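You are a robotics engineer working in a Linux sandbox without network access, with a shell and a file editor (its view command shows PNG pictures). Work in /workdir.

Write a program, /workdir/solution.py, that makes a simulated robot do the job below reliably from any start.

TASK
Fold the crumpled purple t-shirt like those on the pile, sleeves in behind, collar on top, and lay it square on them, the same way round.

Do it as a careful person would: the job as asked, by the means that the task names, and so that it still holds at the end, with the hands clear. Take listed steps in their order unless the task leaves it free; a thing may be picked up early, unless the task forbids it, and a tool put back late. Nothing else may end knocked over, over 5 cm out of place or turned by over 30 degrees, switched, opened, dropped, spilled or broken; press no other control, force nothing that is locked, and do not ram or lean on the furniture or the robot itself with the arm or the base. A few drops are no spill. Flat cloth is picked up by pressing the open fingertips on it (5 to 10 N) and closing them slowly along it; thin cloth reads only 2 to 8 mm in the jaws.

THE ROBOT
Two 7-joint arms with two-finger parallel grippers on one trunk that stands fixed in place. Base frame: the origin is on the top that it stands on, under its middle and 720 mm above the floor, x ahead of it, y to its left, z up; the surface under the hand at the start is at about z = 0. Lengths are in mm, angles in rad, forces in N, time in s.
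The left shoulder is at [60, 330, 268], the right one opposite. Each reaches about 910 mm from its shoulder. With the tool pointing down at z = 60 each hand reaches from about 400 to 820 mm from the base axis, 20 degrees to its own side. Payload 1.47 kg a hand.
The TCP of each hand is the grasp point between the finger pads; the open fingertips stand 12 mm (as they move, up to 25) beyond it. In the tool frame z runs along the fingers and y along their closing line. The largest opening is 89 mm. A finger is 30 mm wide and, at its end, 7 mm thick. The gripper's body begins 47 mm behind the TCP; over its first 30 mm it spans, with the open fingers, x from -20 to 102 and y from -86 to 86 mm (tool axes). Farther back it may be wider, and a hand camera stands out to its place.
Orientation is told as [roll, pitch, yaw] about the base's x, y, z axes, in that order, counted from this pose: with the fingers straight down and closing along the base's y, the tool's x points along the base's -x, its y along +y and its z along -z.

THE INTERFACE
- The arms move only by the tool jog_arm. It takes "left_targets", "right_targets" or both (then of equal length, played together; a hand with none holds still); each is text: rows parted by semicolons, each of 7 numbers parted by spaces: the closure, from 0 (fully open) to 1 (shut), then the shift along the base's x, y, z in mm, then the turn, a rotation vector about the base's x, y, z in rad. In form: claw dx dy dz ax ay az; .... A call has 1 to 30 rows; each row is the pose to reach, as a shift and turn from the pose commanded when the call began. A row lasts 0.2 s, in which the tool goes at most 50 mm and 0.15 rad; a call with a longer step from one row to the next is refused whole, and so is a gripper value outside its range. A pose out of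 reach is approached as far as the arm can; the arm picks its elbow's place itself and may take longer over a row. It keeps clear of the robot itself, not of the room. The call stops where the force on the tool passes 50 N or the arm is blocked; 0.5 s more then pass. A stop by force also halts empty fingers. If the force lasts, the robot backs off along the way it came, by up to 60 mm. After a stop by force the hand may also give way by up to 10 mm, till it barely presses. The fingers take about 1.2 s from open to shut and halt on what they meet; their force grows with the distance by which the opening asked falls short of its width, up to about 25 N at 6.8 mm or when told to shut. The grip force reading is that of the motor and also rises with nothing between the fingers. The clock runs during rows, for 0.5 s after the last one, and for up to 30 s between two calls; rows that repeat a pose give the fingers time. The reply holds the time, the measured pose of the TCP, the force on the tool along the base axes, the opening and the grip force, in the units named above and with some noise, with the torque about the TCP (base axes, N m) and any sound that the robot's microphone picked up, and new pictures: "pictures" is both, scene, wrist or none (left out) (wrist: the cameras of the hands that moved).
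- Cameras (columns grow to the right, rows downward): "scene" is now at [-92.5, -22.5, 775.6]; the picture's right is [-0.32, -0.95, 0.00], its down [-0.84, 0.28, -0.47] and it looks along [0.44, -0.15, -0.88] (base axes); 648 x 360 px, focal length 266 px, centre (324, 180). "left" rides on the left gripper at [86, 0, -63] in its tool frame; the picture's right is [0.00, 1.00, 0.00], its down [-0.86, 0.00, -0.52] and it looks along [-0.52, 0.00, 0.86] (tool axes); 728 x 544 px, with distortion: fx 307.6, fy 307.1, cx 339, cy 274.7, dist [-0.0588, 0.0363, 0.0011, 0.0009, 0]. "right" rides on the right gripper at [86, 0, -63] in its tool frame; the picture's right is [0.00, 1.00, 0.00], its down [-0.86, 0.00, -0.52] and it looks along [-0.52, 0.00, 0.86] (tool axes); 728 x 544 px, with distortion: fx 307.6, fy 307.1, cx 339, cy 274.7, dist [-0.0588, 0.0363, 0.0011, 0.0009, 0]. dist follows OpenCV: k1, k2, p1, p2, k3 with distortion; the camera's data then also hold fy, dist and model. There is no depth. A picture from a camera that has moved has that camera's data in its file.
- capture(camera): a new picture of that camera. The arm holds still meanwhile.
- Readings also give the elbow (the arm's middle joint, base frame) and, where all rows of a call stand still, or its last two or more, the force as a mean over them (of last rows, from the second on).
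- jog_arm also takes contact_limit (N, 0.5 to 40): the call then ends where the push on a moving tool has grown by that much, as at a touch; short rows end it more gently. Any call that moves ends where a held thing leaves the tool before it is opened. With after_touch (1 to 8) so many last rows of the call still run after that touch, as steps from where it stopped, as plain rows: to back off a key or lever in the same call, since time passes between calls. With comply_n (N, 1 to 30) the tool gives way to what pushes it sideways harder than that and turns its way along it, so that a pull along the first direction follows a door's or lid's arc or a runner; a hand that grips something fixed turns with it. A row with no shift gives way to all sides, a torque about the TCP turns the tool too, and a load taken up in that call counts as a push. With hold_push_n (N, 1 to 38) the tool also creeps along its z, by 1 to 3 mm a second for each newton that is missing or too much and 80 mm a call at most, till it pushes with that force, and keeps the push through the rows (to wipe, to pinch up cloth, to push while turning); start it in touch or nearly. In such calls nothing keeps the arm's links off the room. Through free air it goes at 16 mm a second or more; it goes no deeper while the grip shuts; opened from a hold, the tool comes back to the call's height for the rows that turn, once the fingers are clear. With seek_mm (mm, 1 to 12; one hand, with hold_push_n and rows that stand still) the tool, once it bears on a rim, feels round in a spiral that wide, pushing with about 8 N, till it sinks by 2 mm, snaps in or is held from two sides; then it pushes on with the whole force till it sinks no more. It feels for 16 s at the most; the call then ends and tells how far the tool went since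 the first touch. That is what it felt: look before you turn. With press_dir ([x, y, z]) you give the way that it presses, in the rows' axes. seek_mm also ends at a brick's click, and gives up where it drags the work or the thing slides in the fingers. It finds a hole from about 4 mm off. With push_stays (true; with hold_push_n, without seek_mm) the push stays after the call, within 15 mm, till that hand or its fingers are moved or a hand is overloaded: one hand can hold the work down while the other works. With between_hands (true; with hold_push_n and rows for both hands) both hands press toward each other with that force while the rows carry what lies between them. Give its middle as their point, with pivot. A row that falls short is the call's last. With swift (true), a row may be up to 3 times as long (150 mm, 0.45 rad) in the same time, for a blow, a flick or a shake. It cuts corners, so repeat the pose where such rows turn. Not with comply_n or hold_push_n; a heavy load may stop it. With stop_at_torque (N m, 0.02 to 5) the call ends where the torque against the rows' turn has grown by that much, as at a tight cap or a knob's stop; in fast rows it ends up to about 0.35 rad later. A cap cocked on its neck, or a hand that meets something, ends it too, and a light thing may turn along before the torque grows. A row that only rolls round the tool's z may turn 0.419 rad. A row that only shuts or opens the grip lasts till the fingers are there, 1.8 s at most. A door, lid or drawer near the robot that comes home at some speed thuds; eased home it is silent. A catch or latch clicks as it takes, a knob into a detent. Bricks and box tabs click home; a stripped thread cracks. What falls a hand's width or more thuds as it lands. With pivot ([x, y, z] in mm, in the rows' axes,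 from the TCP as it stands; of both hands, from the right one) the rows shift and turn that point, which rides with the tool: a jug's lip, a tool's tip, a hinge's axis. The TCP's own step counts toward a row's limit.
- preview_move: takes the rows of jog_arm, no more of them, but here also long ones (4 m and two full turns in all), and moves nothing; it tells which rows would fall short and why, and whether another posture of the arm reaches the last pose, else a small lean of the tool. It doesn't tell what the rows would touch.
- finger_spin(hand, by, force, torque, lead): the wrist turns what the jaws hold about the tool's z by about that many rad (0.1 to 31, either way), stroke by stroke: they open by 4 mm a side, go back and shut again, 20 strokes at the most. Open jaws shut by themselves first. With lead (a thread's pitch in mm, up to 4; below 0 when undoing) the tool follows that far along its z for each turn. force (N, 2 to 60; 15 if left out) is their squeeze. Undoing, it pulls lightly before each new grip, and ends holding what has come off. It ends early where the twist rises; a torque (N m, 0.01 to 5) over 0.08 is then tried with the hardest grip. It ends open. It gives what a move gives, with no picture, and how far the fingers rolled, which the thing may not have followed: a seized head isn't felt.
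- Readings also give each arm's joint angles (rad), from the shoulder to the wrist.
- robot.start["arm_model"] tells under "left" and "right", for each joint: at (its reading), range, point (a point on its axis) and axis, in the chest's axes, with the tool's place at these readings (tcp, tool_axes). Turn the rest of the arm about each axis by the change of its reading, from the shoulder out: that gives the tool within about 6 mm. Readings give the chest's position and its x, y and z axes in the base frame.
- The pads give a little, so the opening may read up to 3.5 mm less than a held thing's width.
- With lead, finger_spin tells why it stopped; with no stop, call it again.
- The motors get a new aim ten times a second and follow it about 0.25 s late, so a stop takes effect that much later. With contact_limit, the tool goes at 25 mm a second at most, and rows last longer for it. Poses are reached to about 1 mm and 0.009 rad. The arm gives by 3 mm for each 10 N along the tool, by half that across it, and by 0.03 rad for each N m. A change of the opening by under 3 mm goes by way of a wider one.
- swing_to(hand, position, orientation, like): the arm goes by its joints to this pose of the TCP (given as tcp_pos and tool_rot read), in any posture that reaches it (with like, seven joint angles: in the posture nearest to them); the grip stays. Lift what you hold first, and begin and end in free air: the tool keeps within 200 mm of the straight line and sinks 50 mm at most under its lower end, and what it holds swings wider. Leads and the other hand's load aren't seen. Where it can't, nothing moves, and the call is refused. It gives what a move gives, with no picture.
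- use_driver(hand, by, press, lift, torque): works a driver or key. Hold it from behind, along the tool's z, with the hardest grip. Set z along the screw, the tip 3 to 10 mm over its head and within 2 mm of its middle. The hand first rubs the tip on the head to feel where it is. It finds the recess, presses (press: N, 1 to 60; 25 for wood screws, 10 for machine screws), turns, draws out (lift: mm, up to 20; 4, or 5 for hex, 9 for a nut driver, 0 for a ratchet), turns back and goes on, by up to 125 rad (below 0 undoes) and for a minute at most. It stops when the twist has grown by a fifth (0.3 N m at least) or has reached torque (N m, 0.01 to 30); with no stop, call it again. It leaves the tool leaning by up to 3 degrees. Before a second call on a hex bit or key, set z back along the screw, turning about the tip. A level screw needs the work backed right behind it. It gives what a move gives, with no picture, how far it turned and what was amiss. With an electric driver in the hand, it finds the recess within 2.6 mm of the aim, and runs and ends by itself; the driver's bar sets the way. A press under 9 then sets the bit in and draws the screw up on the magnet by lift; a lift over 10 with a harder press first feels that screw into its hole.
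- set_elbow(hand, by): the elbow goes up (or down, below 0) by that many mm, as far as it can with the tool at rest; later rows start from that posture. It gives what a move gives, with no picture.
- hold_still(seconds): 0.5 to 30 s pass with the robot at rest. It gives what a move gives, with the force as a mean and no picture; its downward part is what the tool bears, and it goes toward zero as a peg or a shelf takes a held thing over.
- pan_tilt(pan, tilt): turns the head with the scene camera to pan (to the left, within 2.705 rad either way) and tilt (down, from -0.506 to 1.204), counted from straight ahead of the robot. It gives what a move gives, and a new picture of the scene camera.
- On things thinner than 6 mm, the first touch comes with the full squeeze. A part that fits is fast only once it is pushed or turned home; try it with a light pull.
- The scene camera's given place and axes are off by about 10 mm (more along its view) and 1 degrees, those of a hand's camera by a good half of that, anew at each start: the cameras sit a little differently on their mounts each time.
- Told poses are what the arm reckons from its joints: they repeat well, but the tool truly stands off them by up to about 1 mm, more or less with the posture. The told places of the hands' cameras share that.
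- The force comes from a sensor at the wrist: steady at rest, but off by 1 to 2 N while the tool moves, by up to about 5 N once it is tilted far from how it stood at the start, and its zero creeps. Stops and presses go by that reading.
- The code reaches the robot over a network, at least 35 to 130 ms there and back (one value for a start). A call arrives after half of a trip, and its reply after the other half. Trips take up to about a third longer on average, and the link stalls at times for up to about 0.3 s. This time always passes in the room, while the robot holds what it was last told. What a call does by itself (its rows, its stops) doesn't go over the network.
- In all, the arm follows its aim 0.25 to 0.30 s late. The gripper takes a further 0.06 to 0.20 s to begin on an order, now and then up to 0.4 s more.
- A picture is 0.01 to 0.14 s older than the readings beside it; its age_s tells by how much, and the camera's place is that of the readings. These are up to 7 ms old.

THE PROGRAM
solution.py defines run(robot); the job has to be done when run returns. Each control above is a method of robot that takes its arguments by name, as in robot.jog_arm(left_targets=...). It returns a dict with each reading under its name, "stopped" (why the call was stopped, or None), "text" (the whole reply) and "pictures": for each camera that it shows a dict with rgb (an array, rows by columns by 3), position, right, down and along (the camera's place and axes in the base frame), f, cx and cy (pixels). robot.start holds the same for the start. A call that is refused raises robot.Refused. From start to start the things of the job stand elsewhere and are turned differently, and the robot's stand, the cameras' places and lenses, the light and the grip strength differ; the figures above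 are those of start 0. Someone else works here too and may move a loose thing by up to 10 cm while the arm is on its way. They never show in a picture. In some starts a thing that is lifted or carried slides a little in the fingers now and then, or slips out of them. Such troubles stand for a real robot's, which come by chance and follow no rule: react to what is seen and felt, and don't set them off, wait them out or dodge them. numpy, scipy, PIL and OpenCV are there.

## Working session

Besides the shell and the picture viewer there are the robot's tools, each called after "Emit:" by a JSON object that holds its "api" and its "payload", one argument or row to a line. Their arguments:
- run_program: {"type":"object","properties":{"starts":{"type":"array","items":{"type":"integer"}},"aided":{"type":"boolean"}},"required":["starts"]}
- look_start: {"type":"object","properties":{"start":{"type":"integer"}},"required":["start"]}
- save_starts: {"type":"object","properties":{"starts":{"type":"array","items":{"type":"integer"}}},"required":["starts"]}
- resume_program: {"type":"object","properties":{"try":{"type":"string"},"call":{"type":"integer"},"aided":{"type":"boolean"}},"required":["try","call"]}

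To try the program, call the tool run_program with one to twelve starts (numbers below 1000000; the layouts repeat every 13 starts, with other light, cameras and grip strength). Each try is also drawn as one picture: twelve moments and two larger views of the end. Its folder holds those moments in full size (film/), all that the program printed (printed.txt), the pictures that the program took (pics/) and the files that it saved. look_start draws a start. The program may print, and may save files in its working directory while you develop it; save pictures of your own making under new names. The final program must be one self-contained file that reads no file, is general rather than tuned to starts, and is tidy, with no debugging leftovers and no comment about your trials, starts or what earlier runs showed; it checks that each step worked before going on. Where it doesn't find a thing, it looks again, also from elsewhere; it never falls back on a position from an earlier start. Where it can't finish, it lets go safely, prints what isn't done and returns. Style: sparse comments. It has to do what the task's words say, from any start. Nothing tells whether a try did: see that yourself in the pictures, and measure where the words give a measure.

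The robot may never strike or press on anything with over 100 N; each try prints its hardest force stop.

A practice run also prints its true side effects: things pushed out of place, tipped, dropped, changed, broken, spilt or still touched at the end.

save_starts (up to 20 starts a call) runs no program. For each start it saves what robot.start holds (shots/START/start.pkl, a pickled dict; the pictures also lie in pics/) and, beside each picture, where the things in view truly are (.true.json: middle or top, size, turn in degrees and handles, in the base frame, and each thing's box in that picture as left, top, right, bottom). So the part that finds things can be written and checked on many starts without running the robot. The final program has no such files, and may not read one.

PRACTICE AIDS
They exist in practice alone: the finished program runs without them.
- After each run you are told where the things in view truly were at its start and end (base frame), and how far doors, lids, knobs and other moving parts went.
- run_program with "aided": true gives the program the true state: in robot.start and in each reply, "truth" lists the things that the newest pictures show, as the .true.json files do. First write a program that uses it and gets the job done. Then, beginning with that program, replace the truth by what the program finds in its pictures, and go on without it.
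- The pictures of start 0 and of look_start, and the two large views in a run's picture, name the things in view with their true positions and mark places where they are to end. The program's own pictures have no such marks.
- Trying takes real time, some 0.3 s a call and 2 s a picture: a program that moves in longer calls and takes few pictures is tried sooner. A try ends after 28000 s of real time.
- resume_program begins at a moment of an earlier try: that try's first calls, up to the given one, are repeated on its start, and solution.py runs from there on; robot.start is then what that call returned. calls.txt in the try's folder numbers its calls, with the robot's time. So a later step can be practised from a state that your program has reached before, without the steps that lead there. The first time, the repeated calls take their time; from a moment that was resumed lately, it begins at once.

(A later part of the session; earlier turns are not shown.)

View /workdir/v/a.png

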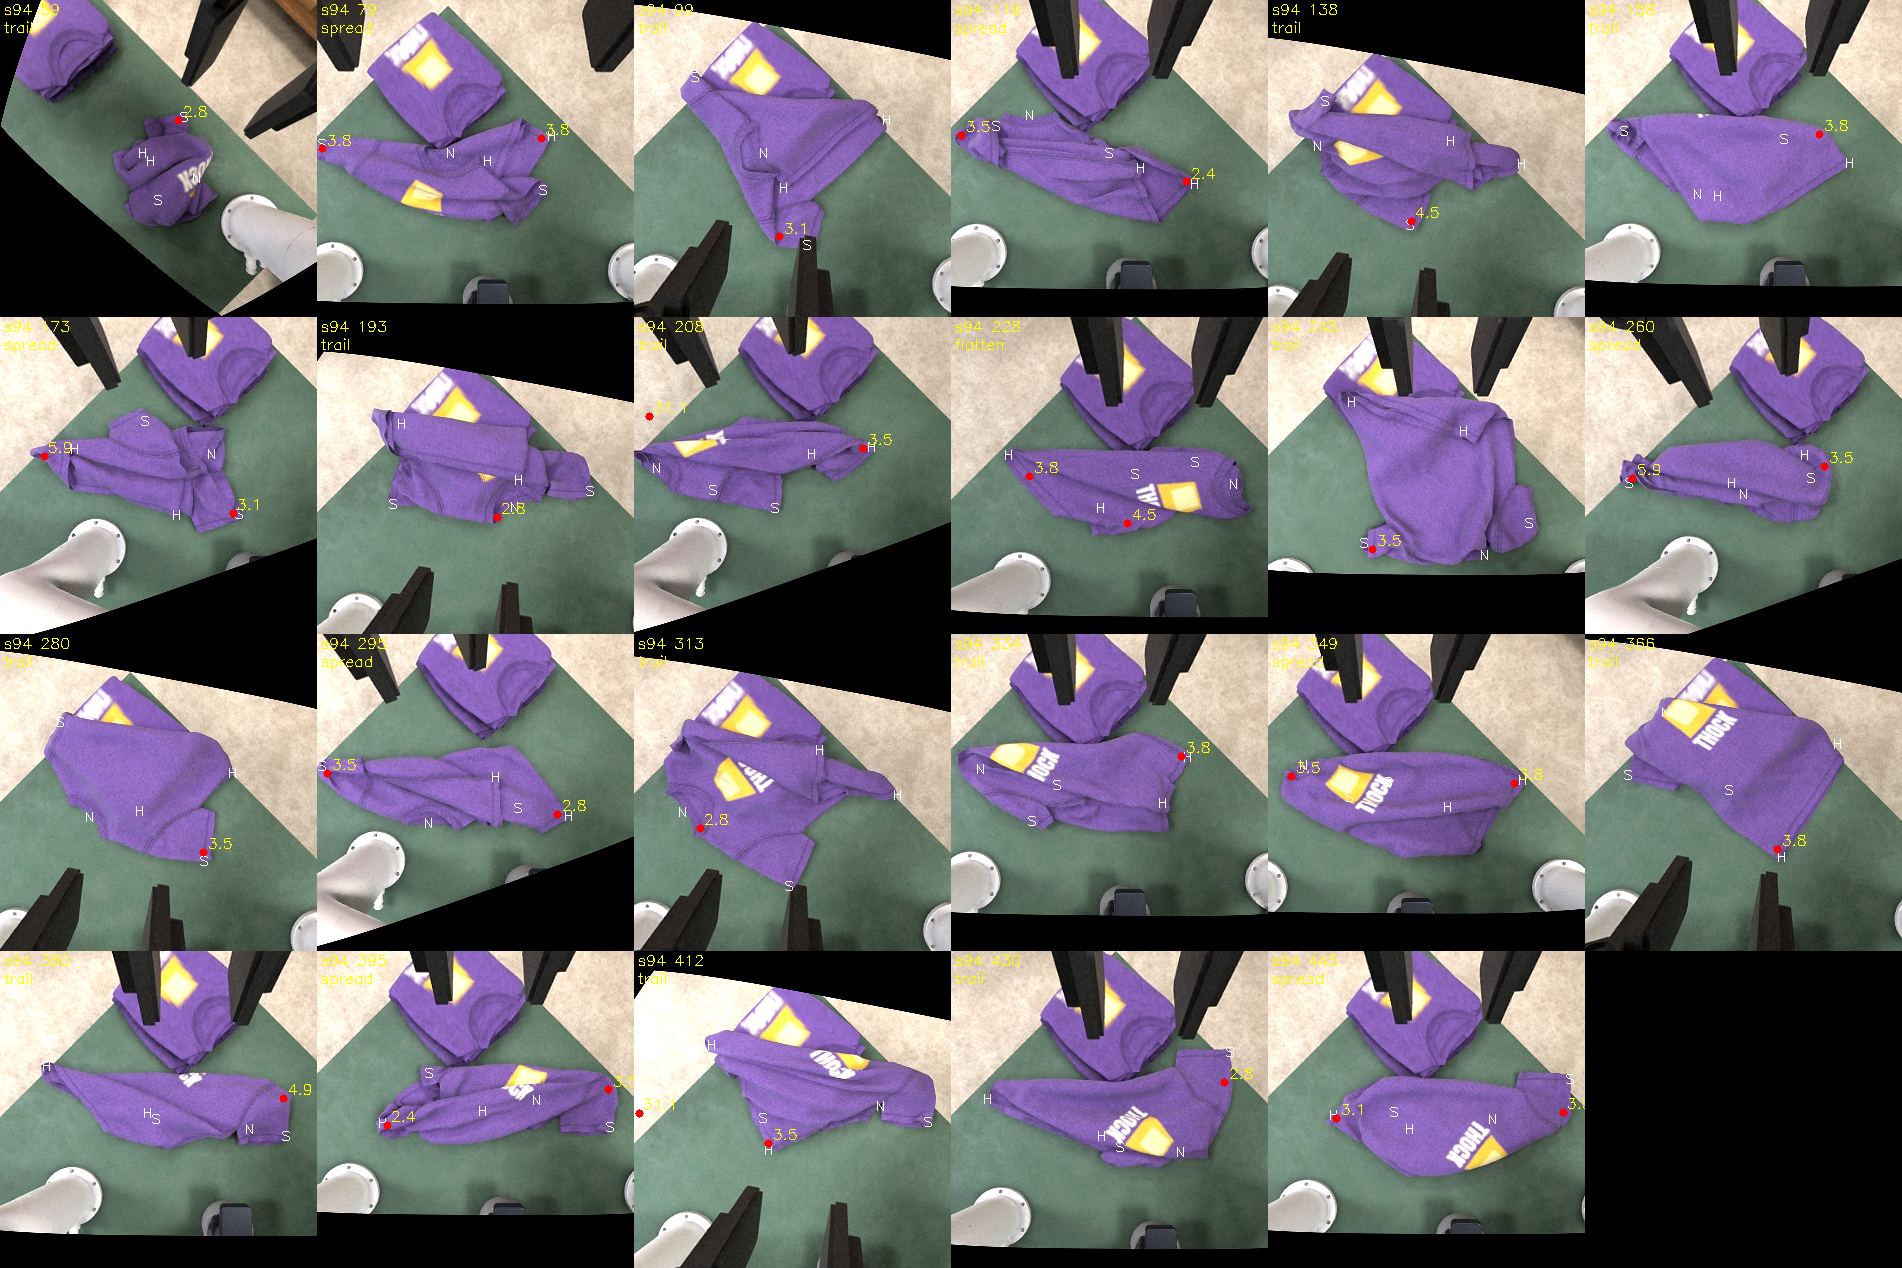

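```bash
cd /workdir && wc -l src/*.py && cat src/a_arm.py
```

```text
  290 src/a_arm.py
  376 src/b_see.py
  211 src/c_plan.py
  519 src/d_job.py
   33 src/p1.py
   72 src/z_dbg.py
 1501 total
"""Spreads a crumpled t-shirt, folds it in half, then folds its sides under while laying it on the pile."""
import itertools

import cv2
import numpy as np
from scipy.optimize import least_squares
from scipy.spatial.transform import Rotation
from scipy.stats import theilslopes

HANDS = ('left', 'right')
LEFT, RIGHT = 0, 1
BOTH = (LEFT, RIGHT)
SIDES = np.array([1.0, -1.0])
SHOULDERS = np.array([[60.0, 330, 268], [60, -330, 268]])
TIP, WRIST, WRIST_OFFSET, UPPER_ARM, FOREARM = 25, 272, 76, 297.7, 351.2
RADII = np.array([65, 65, 60, 70, 55, 55, 60, 50, 48, 40, 40, 32, 25])

# A hand's state: fingertip x, y, z, the bearing of its camera, and the lean (x, y) of its fingers.
ASIDE = np.array([[340, y, 330, 0, 0, 0] for y in (430, -430)], float)


class Failed(Exception):
    pass


def dot(a, b):
    return np.einsum('...i,...i', a, b)


def norm(a):
    return np.sqrt(dot(a, a))


def unit(a):
    return a / np.maximum(norm(a), 1e-9)[..., None]


def perp(a):
    return a[..., ::-1] * [-1, 1]


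def heading(angle):
    return np.stack([np.cos(angle), np.sin(angle)], -1)


def bearing(a):
    return np.arctan2(a[..., 1], a[..., 0])


def wrap(angle):
    return (angle + np.pi) % (2 * np.pi) - np.pi


def join(*parts):
    """Stacks arrays side by side along their last axis, broadcasting the others."""
    parts = [np.atleast_1d(p) for p in parts]
    shape = np.broadcast_shapes(*(p.shape[:-1] for p in parts))
    return np.concatenate([np.broadcast_to(p, shape + p.shape[-1:]) for p in parts], -1, dtype=float)


def column(a):
    return np.asarray(a)[..., None]


def excess(value, easy, limit):
    """0 up to easy, 1 at the limit."""
    return np.maximum((value - easy) / (limit - easy), 0) ** 2


def turn_about(axis, a, b):
    return np.arctan2(dot(np.cross(a, b), axis), dot(a, b))


class Arm:
    """Elbow-up postures of one arm for an array of states; the fingers lean further where the reach needs it."""

    def __init__(self, hand, state):
        tip, lean = state[..., :3], state[..., 4:]
        shoulder = SHOULDERS[hand]
        out = unit((tip - shoulder)[..., :2])
        for i in range(7):
            angle = column(norm(lean))
            z = join(lean * np.sinc(angle / np.pi), -np.cos(angle))
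            wrist = tip - shoulder - WRIST * z
            u = join(-z[..., 2:] * out, column(dot(z[..., :2], out)))
            radius = dot(wrist[..., :2], out)
            if i < 6:
                more = np.maximum(norm(wrist - WRIST_OFFSET * u) - 585, 0) - np.maximum(220 - radius, 0)
                lean = lean + out * column(np.clip(more / 260, -0.3, 0.3))
        for _ in range(3):
            joint = wrist - WRIST_OFFSET * u
            reach, radial = norm(joint), unit(joint[..., :2])
            pitch = np.arctan2(norm(joint[..., :2]), joint[..., 2])
            upper, fore = (np.arccos(np.clip((a * a + reach ** 2 - b * b) / (2 * a * reach), -1, 1))
                           for a, b in ((UPPER_ARM, FOREARM), (FOREARM, UPPER_ARM)))
            upper, fore = pitch - upper, pitch + fore + 0.2225
            f = join(radial * column(np.sin(fore)), column(np.cos(fore)))
            u = unit(f - z * column(dot(f, z)))
        x = join(heading(state[..., 3]), 0)
        x = x - column(dot(x, z) / (1 - z[..., 2])) * (z - [0, 0, 1])
        y = np.cross(z, x)
        twist = turn_about(f, join(perp(radial), 0), np.cross(f, z))
        bend, roll = np.arccos(np.clip(dot(f, z), -1, 1)), turn_about(z, u, x)
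        sign = -SIDES[hand]
        self.joints = np.stack([sign * bearing(radial), upper - 0.1773, 0 * bend, fore - upper + 0.1773,
                                sign * twist, bend, sign * roll], -1)
        self.tcp, self.axes, self.extra_lean = tip - TIP * z, np.stack([x, y, z], -1), lean - state[..., 4:]
        elbow = UPPER_ARM * join(radial * column(np.sin(upper)), column(np.cos(upper)))
        self.balls = shoulder + np.stack(
            [0 * z - [0, 0, 150], 0 * z, elbow / 2, elbow, joint - 235 * f, joint - 120 * f, joint, wrist + 30 * z,
             wrist + 110 * z, wrist + 165 * z + 35 * y, wrist + 165 * z - 35 * y, wrist + 175 * z + 75 * x,
             wrist + 240 * z], -2)
        pole = (norm(self.balls[..., 3:, :2]) - RADII[3:]).min(-1) - 55
        self.strain = (excess(reach, 590, 635) + excess(radius, 215, 175) + excess(np.abs(roll), 2.4, 2.9)
                       + excess(bend, 0.55, 0.2) + excess(np.abs(twist), 1.2, 2.2) + 2 * excess(pole, 45, 5)
                       + excess(norm(self.extra_lean), 0, 2.0) + excess(norm((tip - shoulder)[..., :2]), 200, 155)
                       + excess(self.joints[..., 0], 1.2, 1.55))


def clash(left, right):
    gaps = [(norm(right.balls - left.balls[..., i:i + 1, :]) - RADII).min(-1) - r for i, r in enumerate(RADII)]
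    return excess(np.min(gaps, 0), 55, 8)


def axis_of(left, right):
    """Bearing from the right hand to the left, on the branch where the arms don't cross."""
    return wrap(bearing(left - right) - np.pi / 2) + np.pi / 2


def two(left, right, z, cameras):
    """States of both hands; cameras are counted from the line between them, and each leans away from the other arm."""
    axis, span, tips, states = axis_of(left, right), norm(left - right), (left, right), []
    inward = sum(np.cos(c) * side < -0.5 for c, side in zip(cameras, SIDES))
    apart = column(np.clip((240 + 40 * inward - span) / 450, 0, 0.3)) * heading(axis)
    for h, side in enumerate(SIDES):
        arm, own = (tips[i] - SHOULDERS[1 - h, :2] for i in (1 - h, h))
        aside = side * perp(unit(arm))
        dodge = (np.clip((190 - dot(own, aside)) / 400, 0, 0.3) * np.clip((norm(arm) - dot(own, unit(arm))) / 100, 0, 1)
                 * np.clip((z - 60) / 100, 0, 1))
        states.append(join(tips[h], column(z), column(axis + cameras[h]), -side * apart - column(dodge) * aside))
    return np.stack(states, -2)


def one(hand, at, z, camera, lean=(0, 0)):
    """States with one hand at work and the other aside."""
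    state = join(at, column(z), column(camera), lean)
    return np.stack([state if h == hand else np.broadcast_to(ASIDE[h], state.shape) for h in BOTH], -2)


def blend(a, b, t, hands):
    """States on the way from a to b; two hands turn together about their middle."""
    state = a + (b - a) * np.reshape(t, (-1,) + (1,) * max(a.ndim, b.ndim))
    if len(hands) == 2:
        ends = [(k[..., LEFT, :2], k[..., RIGHT, :2]) for k in np.broadcast_arrays(a, b)]
        axis, span = (np.multiply.outer(t, q - p) + p
                      for p, q in ([axis_of(*e) for e in ends], [norm(e[0] - e[1]) for e in ends]))
        half = column(span / 2) * heading(axis)
        state[..., :2] = state[..., :2].mean(-2, keepdims=True) + half[..., None, :] * SIDES[:, None]
    return state


def effort(hands, keys, relief=None, pinch=True):
    """How hard it is to pass through these states; above about 1 a limit is near."""
    keys = np.broadcast_arrays(*keys)
    path = [keys[0][None]]
    for a, b in zip(keys, keys[1:]):
        path.append(blend(a, b, np.linspace(0, 1, 4 if np.abs(a - b).max() > 330 else 2)[1:], hands))
    path = np.concatenate(path)
    arms = [Arm(h, path[..., h, :] if h in hands else path[..., h, :].reshape(-1, 6)[0]) for h in BOTH]
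    cost = clash(*arms)
    if len(hands) == 2:
        cost += excess(np.abs(axis_of(path[..., LEFT, :2], path[..., RIGHT, :2]) - np.pi / 2), 1.3, 1.9)
    for h in hands:
        arm, state = arms[h], path[..., h, :]
        cost += arm.strain + (state[..., 2] < 75) * excess(norm(arm.extra_lean), 0.1, 0.75)
        cost[1:] += 9 * (np.abs(np.diff(arm.joints[..., 6], axis=0)) > np.pi)
        if relief:
            body = arm.balls[..., 9:12, :]
            cost += excess((body[..., 2] - RADII[9:12] - relief(body)).min(-1), 18, -2)
            cost += excess(state[..., 2] - relief(state), -10, -35)
        if pinch:
            cost[0] += excess(np.abs(arm.axes[0, ..., 2, 1]), 0.03, 0.3)
    return cost.max(0) + 0.3 * cost.mean(0)


def swing_path(hand, a, b, n):
    """States from a to b, round the arm's own base."""
    def polar(s):
        d = s[:2] - SHOULDERS[hand, :2]
        return np.array([norm(d), bearing(d), s[2], wrap(s[3] - bearing(d)), s[4], s[5]])
    p = np.linspace(polar(a), polar(b), n + 1)
    return join(SHOULDERS[hand, :2] + p[:, :1] * heading(p[:, 1]), p[:, 2:3], p[:, 3:4] + p[:, 1:2], p[:, 4:])


class Body:
    """Moves the arms and keeps their newest readings."""
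    DOWN = np.diag([-1.0, 1, -1])

    def __init__(self, robot):
        self.robot, self.now = robot, robot.start
        self.claws = [float(np.clip(1 - self.read(h, 'finger_gap') / 89, 0, 1)) for h in BOTH]

    def read(self, hand, name):
        return np.asarray(self.now[f'{HANDS[hand]}_{name}'], float)

    def call(self, name, **arguments):
        try:
            reply = getattr(self.robot, name)(**arguments)
        except self.robot.Refused as refusal:
            raise Failed(f'{name} was refused: {refusal}')
        if 'left_tcp_pos' in reply:
            self.now = reply
        return reply

    def axes(self, hand):
        return Rotation.from_euler('xyz', self.read(hand, 'tool_rot')).as_matrix() @ self.DOWN

    def state(self):
        rows = []
        for h in BOTH:
            x, _, z = self.axes(h).T
            level = x + x[2] / (1 - z[2]) * (z - [0, 0, 1])
            rows.append([*(self.read(h, 'tcp_pos') + TIP * z), bearing(level),
                         *(unit(z[:2]) * np.arccos(np.clip(-z[2], -1, 1)))])
        return np.array(rows)

    def swing(self, hand, state):
        arm = Arm(hand, state)
        orientation = Rotation.from_matrix(arm.axes @ self.DOWN).as_euler('xyz')
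        try:
            reply = self.call('swing_to', hand=HANDS[hand], position=arm.tcp.tolist(),
                              orientation=orientation.tolist(), like=np.clip(arm.joints, -3, 3).tolist())
        except Failed:
            reply = self.glide((hand,), [np.array([state, state])], step=45)
        if reply['stopped']:
            raise Failed(f'a swing was stopped: {reply["stopped"]}')

    def travel(self, goal, detour=True):
        """Takes the empty hands to the goal through free air, one after the other."""
        now = self.state()
        left, right = (Arm(h, swing_path(h, now[h], goal[h], 10)[1:]) for h in BOTH)
        risks = [max(clash(left, Arm(RIGHT, r[RIGHT])).max(), clash(Arm(LEFT, l[LEFT]), right).max())
                 for l, r in ((goal, now), (now, goal))]
        if min(risks) > 0.6 and detour:
            self.travel(ASIDE, False)
            return self.travel(goal, False)
        for h in BOTH if risks[0] <= risks[1] else BOTH[::-1]:
            way = norm(goal[h, :3] - now[h, :3]) + 270 * norm(goal[h, 4:] - now[h, 4:])
            if way > 8 or abs(wrap(goal[h, 3] - now[h, 3])) > 0.05:
                for state in swing_path(h, now[h], goal[h], int(way / 330) + 1)[1:]:
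                    self.swing(h, state)

    def jog(self, hands, rows, **options):
        """Plays rows of (closure, tcp, axes) for each hand."""
        base = {h: (self.read(h, 'tcp_pos'), self.axes(h)) for h in hands}
        for first in range(0, len(rows[hands[0]]), 30):
            targets = {}
            for h in hands:
                part, (p0, r0) = rows[h][first:first + 30], base[h]
                targets[f'{HANDS[h]}_targets'] = ';'.join(
                    ' '.join(f'{v:.4f}' for v in (c, *(p - p0), *Rotation.from_matrix(r @ r0.T).as_rotvec()))
                    for c, p, r in part)
                self.claws[h], base[h] = part[-1][0], part[-1][1:]
            reply = self.call('jog_arm', **targets, **options)
            if reply['stopped']:
                raise Failed(f'a move was stopped: {reply["stopped"]}')
            if 'hold_push_n' not in options and any(norm(self.read(h, 'tcp_pos') - base[h][0]) > 20 for h in hands):
                raise Failed('a move fell short')
        return reply

    def glide(self, hands, keys, claw=None, step=32, rest=0, **options):
        """Moves the hands together through the given states."""
        last, rows = self.state(), {h: [] for h in hands}
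        last[:, 3] = keys[0][:, 3] + wrap(last[:, 3] - keys[0][:, 3])
        for key in keys:
            t = np.linspace(0, 1, 41)
            arms = [Arm(h, blend(last, key, t, hands)[:, h]) for h in hands]
            pace = np.max([np.maximum(norm(np.diff(a.tcp, axis=0)) / step,
                                      norm(np.diff(a.axes, axis=0).reshape(-1, 9)) / 0.16) for a in arms], 0)
            done = np.r_[0, np.cumsum(pace + 1e-6)]
            t = np.interp(np.linspace(0, done[-1], int(done[-1]) + 2)[1:], done, t)
            for h in hands:
                arm = Arm(h, blend(last, key, t, hands)[:, h])
                rows[h] += [(self.claws[h] if claw is None else claw, p, r) for p, r in zip(arm.tcp, arm.axes)]
            last = key
        return self.jog(hands, {h: rows[h] + rows[h][-1:] * rest for h in hands}, **options)

    def grip(self, hands, closures, **options):
        return self.jog(hands, {h: [(c, self.read(h, 'tcp_pos'), self.axes(h)) for c in closures] for h in hands},
                        **options)
```

```bash
cd /workdir && cat src/b_see.py
```

```text
RES, X0, Y0, NX, NY = 2.0, -200.0, -800.0, 600, 850
OTHER, PURPLE, GREEN, YELLOW, PALE, DARK = range(1, 7)
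GRID = (np.dstack(np.meshgrid(np.arange(NX), np.arange(NY), indexing='ij')) * RES + [X0, Y0]).astype(np.float32)

# The shirt's pattern: s runs across it, l toward the collar, from the middle of the neck points.
COLLAR = np.array([(8, -17), (22, -15), (34, -13), (45, -9), (51, -6), (56, -3), (62, -8), (68, -13), (78, -18)])
SHOULDER = np.array([(95, -25), (112, -33), (130, -40), (145, -46)])
SLEEVE = np.array([(170, -58), (200, -77), (228, -100), (255, -120), (243, -150), (228, -180)])
HALF_WIDTH, LENGTH, KEYCAP, LETTERS, WAIST = 174, 467, -143, -202, -234
PILE_SIZE, PILE_HALF, PILE_TOP = np.array([215.0, 244]), np.array([106.0, 119]), 41


class Pose:
    """A shirt's place on the table, or an array of places."""

    def __init__(self, at, angle):
        self.at, self.angle = np.asarray(at, float), angle
        self.l = heading(angle)
        self.s = -perp(self.l)

    def __call__(self, s, l):
        return self.at + column(s) * self.s + column(l) * self.l

    def reversed(self):
        return Pose(self.at, self.angle + np.pi)

    def local(self, points):
        return (points - self.at) @ np.stack([self.s, self.l], 1)

    def shifted(self, s, l):
        return Pose(self(s, l), self.angle)


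def project(pic, points):
    d = points - np.asarray(pic['position'], np.float32)
    x, y, z = (d @ np.asarray(pic[k], np.float32) for k in ('right', 'down', 'along'))
    x, y = x / np.maximum(z, 1), y / np.maximum(z, 1)
    k1, k2, p1, p2, _ = pic.get('dist', [0] * 5)
    r2 = np.minimum(x * x + y * y, 9)
    q = 1 + k1 * r2 + k2 * r2 * r2
    u = pic['f'] * (x * q + 2 * p1 * x * y + p2 * (r2 + 2 * x * x)) + pic['cx']
    v = pic.get('fy', pic['f']) * (y * q + p1 * (r2 + 2 * y * y) + 2 * p2 * x * y) + pic['cy']
    return np.where(column(z > 1), np.stack([u, v], -1), -1e4).astype(np.float32)


def colours(pic):
    rgb = cv2.GaussianBlur(pic['rgb'], (0, 0), 0.8).astype(np.float32) + 6
    a, b = np.log(rgb[..., 0] / rgb[..., 1]), np.log(rgb[..., 2] / rgb[..., 1])
    out = np.full(a.shape, OTHER, np.uint8)
    out[rgb.max(2) < 75] = DARK
    out[rgb.min(2) > 130] = PALE
    out[(b < -0.2) & (a > -0.03) & (a < -0.4 * b) & (rgb[..., 0] > 140)] = YELLOW
    out[(a < -0.04) & (b < -0.02) & (a + b < -0.15) | (a < -0.14) & (b < 0.08)] = GREEN
    out[(a > 0.06) & (b > 0.18)] = PURPLE
    return out


def remounted(pic, error):
    """The picture with its camera turned (rad) and shifted (mm) along its own axes."""
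    axes = np.array([pic['right'], pic['down'], pic['along']]).T
    right, down, along = (axes @ Rotation.from_rotvec(error[:3]).as_matrix()).T
    return dict(pic, right=right, down=down, along=along, position=pic['position'] + axes @ error[3:])


def features(pic):
    """Distinct spots of a picture: their rays in the camera's axes and their descriptors."""
    spots, descriptors = cv2.SIFT_create(2000, contrastThreshold=0.01).detectAndCompute(
        cv2.cvtColor(pic['rgb'], cv2.COLOR_RGB2GRAY), None)
    lens = np.array([[pic['f'], 0, pic['cx']], [0, pic['fy'], pic['cy']], [0, 0, 1]])
    flat = cv2.undistortPoints(np.array([[spot.pt] for spot in spots]), lens, np.array(pic['dist'], float))
    return unit(join(flat[:, 0], 1)), descriptors


def misfit(pics, rays):
    """The angles by which the rays of matched spots in two pictures fail to meet."""
    u, v = (r @ [p['right'], p['down'], p['along']] for p, r in zip(pics, rays))
    base = np.subtract(pics[0]['position'], pics[1]['position'])
    return np.cross(u, v) @ base / (np.hypot(norm(np.cross(u, base)), norm(np.cross(v, base))) + 1e-6)


def mount_errors(shots):
    """How each hand camera really sits on its mount, from (hand, picture) pairs of a still scene."""
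    found, pairs = [features(pic) for _, pic in shots], []
    for i, j in itertools.combinations(range(len(shots)), 2):
        matches = cv2.BFMatcher().knnMatch(found[i][1], found[j][1], k=2)
        m, n = np.array([(a.queryIdx, a.trainIdx) for a, b in matches if a.distance < 0.7 * b.distance],
                        int).reshape(-1, 2).T
        rays = np.array([found[i][0][m], found[j][0][n]])
        rays = rays[:, (np.abs(misfit((shots[i][1], shots[j][1]), rays)) < 0.08) & (norm(rays[0] - rays[1]) > 0.05)]
        if rays.shape[1] > 10:
            pairs.append((i, j, rays[:, ::rays.shape[1] // 80 + 1]))
    usual = np.array([0.01, 0.01, 0.01, 4, 4, 10])

    def residuals(x, noise):
        pics = [remounted(pic, x.reshape(2, 6)[hand] * usual) for hand, pic in shots]
        r = np.concatenate([[0]] + [misfit((pics[i], pics[j]), rays) for i, j, rays in pairs]) / noise
        return np.r_[np.sign(r) * np.sqrt(np.log1p(r * r)), x]

    x = np.zeros(12)
    for noise in (0.012, 0.005, 0.002):
        x = least_squares(residuals, x, args=(noise,), max_nfev=15).x
    return x.reshape(2, 6) * usual


def morph(mask, operation, mm):
    size = 2 * int(mm / RES) + 1
    kernel = cv2.getStructuringElement(cv2.MORPH_ELLIPSE, (size, size))
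    return cv2.morphologyEx(mask.astype(np.uint8), operation, kernel) > 0


def depth_in(mask):
    """Distance to the mask's edge, negative outside."""
    inside, outside = (cv2.distanceTransform(m.astype(np.uint8), cv2.DIST_L2, 5) for m in (mask, ~mask))
    return RES * np.clip(inside - outside, -NY, NY)


def pieces(mask, least):
    """Connected parts of at least that area, the largest first."""
    _, labels, stats, _ = cv2.connectedComponentsWithStats(mask.astype(np.uint8))
    return [labels == i for i in np.argsort(-stats[:, 4]) if i and stats[i, 4] * RES ** 2 > least]


def sample(field, points):
    i = np.clip(np.rint((points[..., 0] - X0) / RES).astype(int), 0, NX - 1)
    j = np.clip(np.rint((points[..., 1] - Y0) / RES).astype(int), 0, NY - 1)
    return field[i, j]


def hull_mask(points):
    mask = np.zeros((NX, NY), np.uint8)
    corners = np.rint((points - [X0, Y0]) / RES).astype(np.int32)[:, ::-1]
    return cv2.fillConvexPoly(mask, cv2.convexHull(np.ascontiguousarray(corners)), 1) > 0


def box(pose, half):
    return pose(half[0] * np.array([1, 1, -1, -1]), half[1] * np.array([1, -1, -1, 1]))


def patch(levels, widths):
    """Points (s, l) that cover a figure with these half widths at these rising values of l."""
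    l = np.linspace(levels[0], levels[-1], 7)
    return np.outer(np.interp(l, levels, widths), np.linspace(-1, 1, 7)).reshape(-1, 1), np.repeat(l, 7)[:, None]


class View:
    """The colours of some pictures, laid out on the level z; the first that shows a spot counts, or the nearest."""

    def __init__(self, pics, z, mosaic=False):
        self.z, self.eyes = z, [np.asarray(pic['position']) for pic in pics]
        self.kind, best = np.zeros((NX, NY), np.uint8), np.full((NX, NY), np.inf)
        for pic, eye in zip(pics, self.eyes):
            uv = project(pic, np.dstack([GRID, np.full((NX, NY), z, np.float32)]))
            kind = cv2.remap(colours(pic), uv, None, cv2.INTER_NEAREST)
            hidden = morph((kind == 0) | morph(kind == DARK, cv2.MORPH_OPEN, 6), cv2.MORPH_DILATE, 4)
            distance = np.where(hidden, np.inf, mosaic * norm(GRID - eye[:2]))
            self.kind, best = np.where(distance < best, kind, self.kind), np.minimum(distance, best)
        self.blind = np.isinf(best)
        self.cloth = morph(self.kind == PURPLE, cv2.MORPH_OPEN, 2)
        printed = morph((self.kind == YELLOW) | (self.kind == PALE), cv2.MORPH_CLOSE, 8)
        for part in pieces(self.cloth, 3000):
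            self.cloth |= printed & hull_mask(GRID[part])
        self.cloth = morph(self.cloth, cv2.MORPH_CLOSE, 6)
        self.yellow = morph(morph(self.cloth & (self.kind == YELLOW), cv2.MORPH_OPEN, 2), cv2.MORPH_CLOSE, 30)
        self.white = self.cloth & (self.kind != PURPLE) & ~morph(self.yellow, cv2.MORPH_DILATE, 4)

    def single_out(self, pile, table):
        """Keeps only the shirt, and blanks what the pile covers and what lies beyond the table."""
        foot = box(pile, PILE_HALF + 14)
        tops = [eye[:2] + (foot - eye[:2]) * (eye[2] - self.z) / (eye[2] - PILE_TOP) for eye in self.eyes]
        covered = hull_mask(np.vstack([foot, *tops]))
        inside = depth_in(table)
        parts = pieces(morph(self.cloth & (inside > np.where(self.kind == PURPLE, -80, 10)), cv2.MORPH_OPEN, 2), 6000)
        shirt = max(parts, key=lambda part: (part & ~covered).sum(), default=covered) & ~covered
        self.cloth = np.any([shirt & False] + pieces(shirt, 2000), 0)
        self.cuts = pieces(morph(self.cloth, cv2.MORPH_DILATE, 8) & self.blind & table & ~covered, 160)
        self.blind = self.blind | covered | ~(table | self.cloth)
        self.depth = depth_in(self.cloth)
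        return self

    def field(self):
        return np.where(self.cloth, 1, np.where(self.blind, 0, -1)).astype(np.float32)

    def words(self):
        """The poses of the whole words on the cloth; the keycap lies toward the collar."""
        poses = []
        for part in pieces(morph(morph(self.white, cv2.MORPH_OPEN, 2), cv2.MORPH_CLOSE, 8), 2000):
            centre, size, angle = cv2.minAreaRect(GRID[part])
            for turn in range(4):
                pose = Pose(centre, np.radians(angle + 90 * turn))
                if (24 < size[turn % 2] < 62 and 80 < size[1 - turn % 2] < 160
                        and sample(self.yellow, pose(*patch((32, 46), (28, 28)))).mean() > 0.5):
                    poses.append(pose)
        return poses

    def keycaps(self):
        """The poses of the whole keycaps on the cloth; their lettering lies away from the collar."""
        poses, white = [], GRID[self.white]
        for key in (GRID[part].mean(0) for part in pieces(self.yellow, 3500)):
            letters = white[np.abs(norm(white - key) - 70) < 30]
            if len(letters) > 50:
                poses.append(Pose(key, bearing(key - letters.mean(0))))
        return [pose for pose in poses if sample(self.cloth, pose.at)]


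def outline(*parts):
    """Points, outward normals and weights along the right half's polylines and their mirror images."""
    rows = []
    for line, weight in parts:
        for a, b in zip(np.array(line[:-1], float), np.array(line[1:], float)):
            n = int(norm(b - a) / 12) + 1
            rows += [[*(a + (b - a) * (i + 0.5) / n), *perp(unit(b - a)), weight] for i in range(n)]
    return np.vstack([rows, np.array(rows) * [-1, 1, -1, 1, 1]])


def match(field, shape, guess, span, turn, slack):
    """The pose near the guess at which the shape lies best on the edges of the field, and how well."""
    pose = guess
    for step, slack, span, turn in ((8.0, 10, span, turn), (2.0, slack, 10, 0.07)):
        soft = cv2.GaussianBlur(field, (0, 0), 0.6 * slack / RES + 0.5)
        shifts = np.arange(-span, span + 0.1, step)
        places = pose.at + np.stack(np.meshgrid(shifts, shifts), -1).reshape(-1, 1, 2)
        best = -9
        for angle in pose.angle + np.arange(-turn, turn + 1e-6, step / 150):
            inside, outside = (Pose((0, 0), angle)(*(shape[:, :2] + k * (slack + 2) * shape[:, 2:4]).T) for k in (-1, 1))
            score = (sample(soft, places + inside) - sample(soft, places + outside)) @ shape[:, 4] / shape[:, 4].sum() / 2
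            if score.max() > best:
                best, found = score.max(), Pose(places[score.argmax(), 0], angle)
        pose = found
    return pose, best


def edge_line(view, pose, half):
    """Slope, height and roughness of the cloth's edge toward the pose's l, where it shows over s within half."""
    (s, l), across = pose.local(GRID[view.cloth]).T, np.linspace(-half, half, 15)
    tops = np.array([l[np.abs(s - a) < 4].max(initial=-999) for a in across])
    seen = ~sample(view.blind, pose(across, tops + 5))
    seen |= seen.sum() < 6
    slope, height = theilslopes(tops[seen], across[seen], method='joint')[:2]
    return slope, height, np.sort(np.abs(tops - slope * across - height) * seen)[-3]


def find_pile(view):
    """The pile's pose and the quality of the fit: a rectangle about a keycap."""
    shape = outline(([(0, 109), (75, 106)], 1), ([(103, 80), (97, -85)], 1), ([(70, -111), (0, -114)], 1))
    fits = [match(view.field(), shape, key.shifted(0, 28), 24, 0.3, 5) for key in view.keycaps()]
    return max(fits, key=lambda fit: fit[1], default=(None, 0))


def uncovered(view, points):
    """The share of these points at which no cloth lies."""
    return ((sample(view.depth, points) < -4) & ~sample(view.blind, points)).mean(0)


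def astray(view, points, cap, unseen):
    """How far these points are from the cloth's outline."""
    return np.where(sample(view.blind, points), unseen, np.minimum(np.abs(sample(view.depth, points)), cap))


def chords(view, least, most, step):
    """The middles and lengths of all lines from one point of the cloth's outline to another, within these lengths."""
    contours = cv2.findContours(view.cloth.T.astype(np.uint8), cv2.RETR_EXTERNAL, cv2.CHAIN_APPROX_NONE)[0]
    points = np.vstack(contours)[::step, 0] * RES + [X0, Y0]
    spans = norm(points[:, None] - points)
    a, b = (points[i] for i in np.nonzero((spans > least) & (spans < most)))
    return Pose((a + b) / 2, bearing(perp(a - b))), norm(a - b)


def cheapest(poses, costs, limit):
    if not len(costs) or costs.min() > limit:
        return None
    return Pose(poses.at[costs.argmin()], poses.angle[costs.argmin()])


def find_shoulders(view):
    """The pose of a shirt whose collar and shoulders lie open, unless it is folded in half; or None."""
    poses = chords(view, 100, 122, 2)[0].shifted(0, 3)
    collar, shoulder, sleeve = (
        np.array([astray(view, poses(k * line[:, :1], line[:, 1:]), cap, unseen) for k in SIDES])
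        for line, cap, unseen in ((COLLAR, 15, 7), (SHOULDER, 40, 12), (SLEEVE, 30, 15)))
    peaks = [[-0.5, 1, -0.5] @ sample(view.depth, poses(k * column([32, 56, 80]), -8)) for k in SIDES]
    costs = (np.sqrt((collar ** 2).mean((0, 1))) - 0.2 * np.min(peaks, 0, initial=11)
             + [0.15, 0.05] @ np.sort(shoulder.mean(1), 0) + 0.04 * sleeve.mean(1).min(0)
             + 10 * uncovered(view, poses(*patch((-150, -75), (120, 120)))))
    pose = cheapest(poses, costs, 5)
    strips = np.linspace(-130, 130, 7), column(np.linspace(-150, -290, 15))
    return pose if pose and (uncovered(view, pose(*strips)) == 0).sum() > 1 else None


def find_hem(view):
    """The pose of a shirt whose lower half lies open, or None."""
    poses, spans = chords(view, 295, 366, 4)
    across, hull = column(np.linspace(-0.9, 0.9, 11)), cv2.convexHull(GRID[view.cloth])
    hem = astray(view, poses(across * spans / 2, 8 * across ** 2 - 8), 30, 14).mean(0)
    sides = [astray(view, poses(k * spans / 2, column(np.linspace(20, 160, 6))), 30, 18).mean(0) for k in SIDES]
    beyond = np.max([dot(hull - poses(k * spans / 2, 0), unit(k * poses.s - poses.l)).max(0) for k in (1, 0, -1)], 0)
    costs = (hem + [0.35, 0.15] @ np.sort(sides, 0) + np.abs(spans - 340) / 15 + np.maximum(beyond - 15, 0) / 3
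             + 30 * uncovered(view, poses(*patch((25, 280), (135, 135)))))
    pose = cheapest(poses, costs, 12)
    return pose and pose.shifted(0, LENGTH - 6)


def find_face(view):
    """The pose of a shirt that lies face up and open about the waist, and the s of its two sides there, or None."""
    sides = outline(([(HALF_WIDTH, WAIST - LETTERS), (HALF_WIDTH, WAIST - LETTERS - 130)], 1))
    for word in view.words():
        fit, quality = match(view.field(), sides, word, 8, 0.14, 5)
        pose = Pose(word.at, fit.angle if quality > 0.5 else word.angle).shifted(0, -LETTERS)
        s, l = pose.local(GRID[view.cloth]).T
        band = s[(np.abs(l - WAIST + 15) < 10) & (np.abs(s) < 240)]
        edges = np.array([band.min(initial=0), band.max(initial=0)])
        print('face', quality, edges, uncovered(view, pose(*patch((-360, -130), (130, 130)))))
        if (np.abs(edges) > 138).all() and not uncovered(view, pose(*patch((-360, -130), (130, 130)))):
            return pose, np.clip(edges, -HALF_WIDTH, HALF_WIDTH)
    return None


def find_half(view):
    """The pose of a shirt that lies neatly folded in half, face up, and the l of its fold and of its top, or None."""
    points = GRID[view.cloth]
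    for key in view.keycaps():
        pose = key
        for _ in range(2):
            slope, depth, rough = edge_line(view, pose.reversed(), 140)
            pose = Pose(key.at, pose.angle + np.arctan(slope))
        skew, fold = wrap(pose.angle - key.angle), KEYCAP - depth
        pose = pose.shifted(80 * skew, -KEYCAP)
        s, l = pose.local(points).T
        top, band = l[np.abs(s) < 110].max(), s[np.abs(l - fold - 25) < 8]
        print('half', fold, top, rough, skew, band.min(initial=0), band.max(initial=0), s.min(), s.max())
        if (rough < 11 and abs(skew) < 0.2 and 228 < top - fold < 265 and abs(top) < 19
                and min(band.max(initial=0), -band.min(initial=0)) > 134):
            return pose, fold, top
    return None


def find_packet(view, pile):
    """The cloth on and about the pile, and the pose of the rectangle round it."""
    parts = [part for part in pieces(view.cloth, 20000) if sample(part, box(pile, PILE_HALF / 2)).any()]
    if not parts:
        raise Failed('the pile was not seen')
    centre, _, angle = cv2.minAreaRect(GRID[parts[0]])
    return parts[0], Pose(centre, pile.angle + wrap(4 * (np.radians(angle) - pile.angle)) / 4)


def untidiness(view, pile):
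    """How far the cloth is from lying square on the pile, keycap in the middle; up to 1 is neat."""
    points, edges = GRID[view.cloth], []
    for turn in range(4):
        side = Pose(pile.at, pile.angle + turn * np.pi / 2)
        local = side.local(points)
        slope, height, _ = edge_line(view, side, 80)
        half = PILE_SIZE[1 - turn % 2] / 2
        edges.append((abs(local[:, 1].max() - half) / 21, abs(slope) / 0.17,
                      (local[:, 1] - slope * local[:, 0] - height).max() / (15 if turn else 24)))
    keys = [max(norm(pile.local(key.at) - [0, -20]) / 22, abs(wrap(key.angle - pile.angle)) / 0.2)
            for key in view.keycaps()]
    print('inspect', pile.local(points).min(0), pile.local(points).max(0), np.round(edges, 2).tolist(), keys)
    size = np.abs(np.ptp(pile.local(points), axis=0) - PILE_SIZE).max() / 24
    return max(np.max(edges), size, min(keys, default=9))


def loose_ends(cloth, firm):
    """Places to pinch near the outline, if possible on firm ground; the thinnest and most outlying come first."""
    points, spots = GRID[cloth], GRID[cloth & firm if (cloth & firm).any() else cloth]
    ranked, ends = [], []
    for corner in cv2.convexHull(points)[:, 0]:
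        distances = norm(spots - corner)
        bulk = (norm(points - corner) < 45).sum() * RES ** 2 / 25
        ranked.append((bulk - norm(corner - points.mean(0)) + 2 * distances.min(),
                       spots[distances < max(34, distances.min() + 12)].mean(0).astype(float)))
    for _, spot in sorted(ranked, key=lambda entry: entry[0]):
        if all(norm(spot - other) > 60 for other in ends):
            ends.append(spot)
    return ends
```

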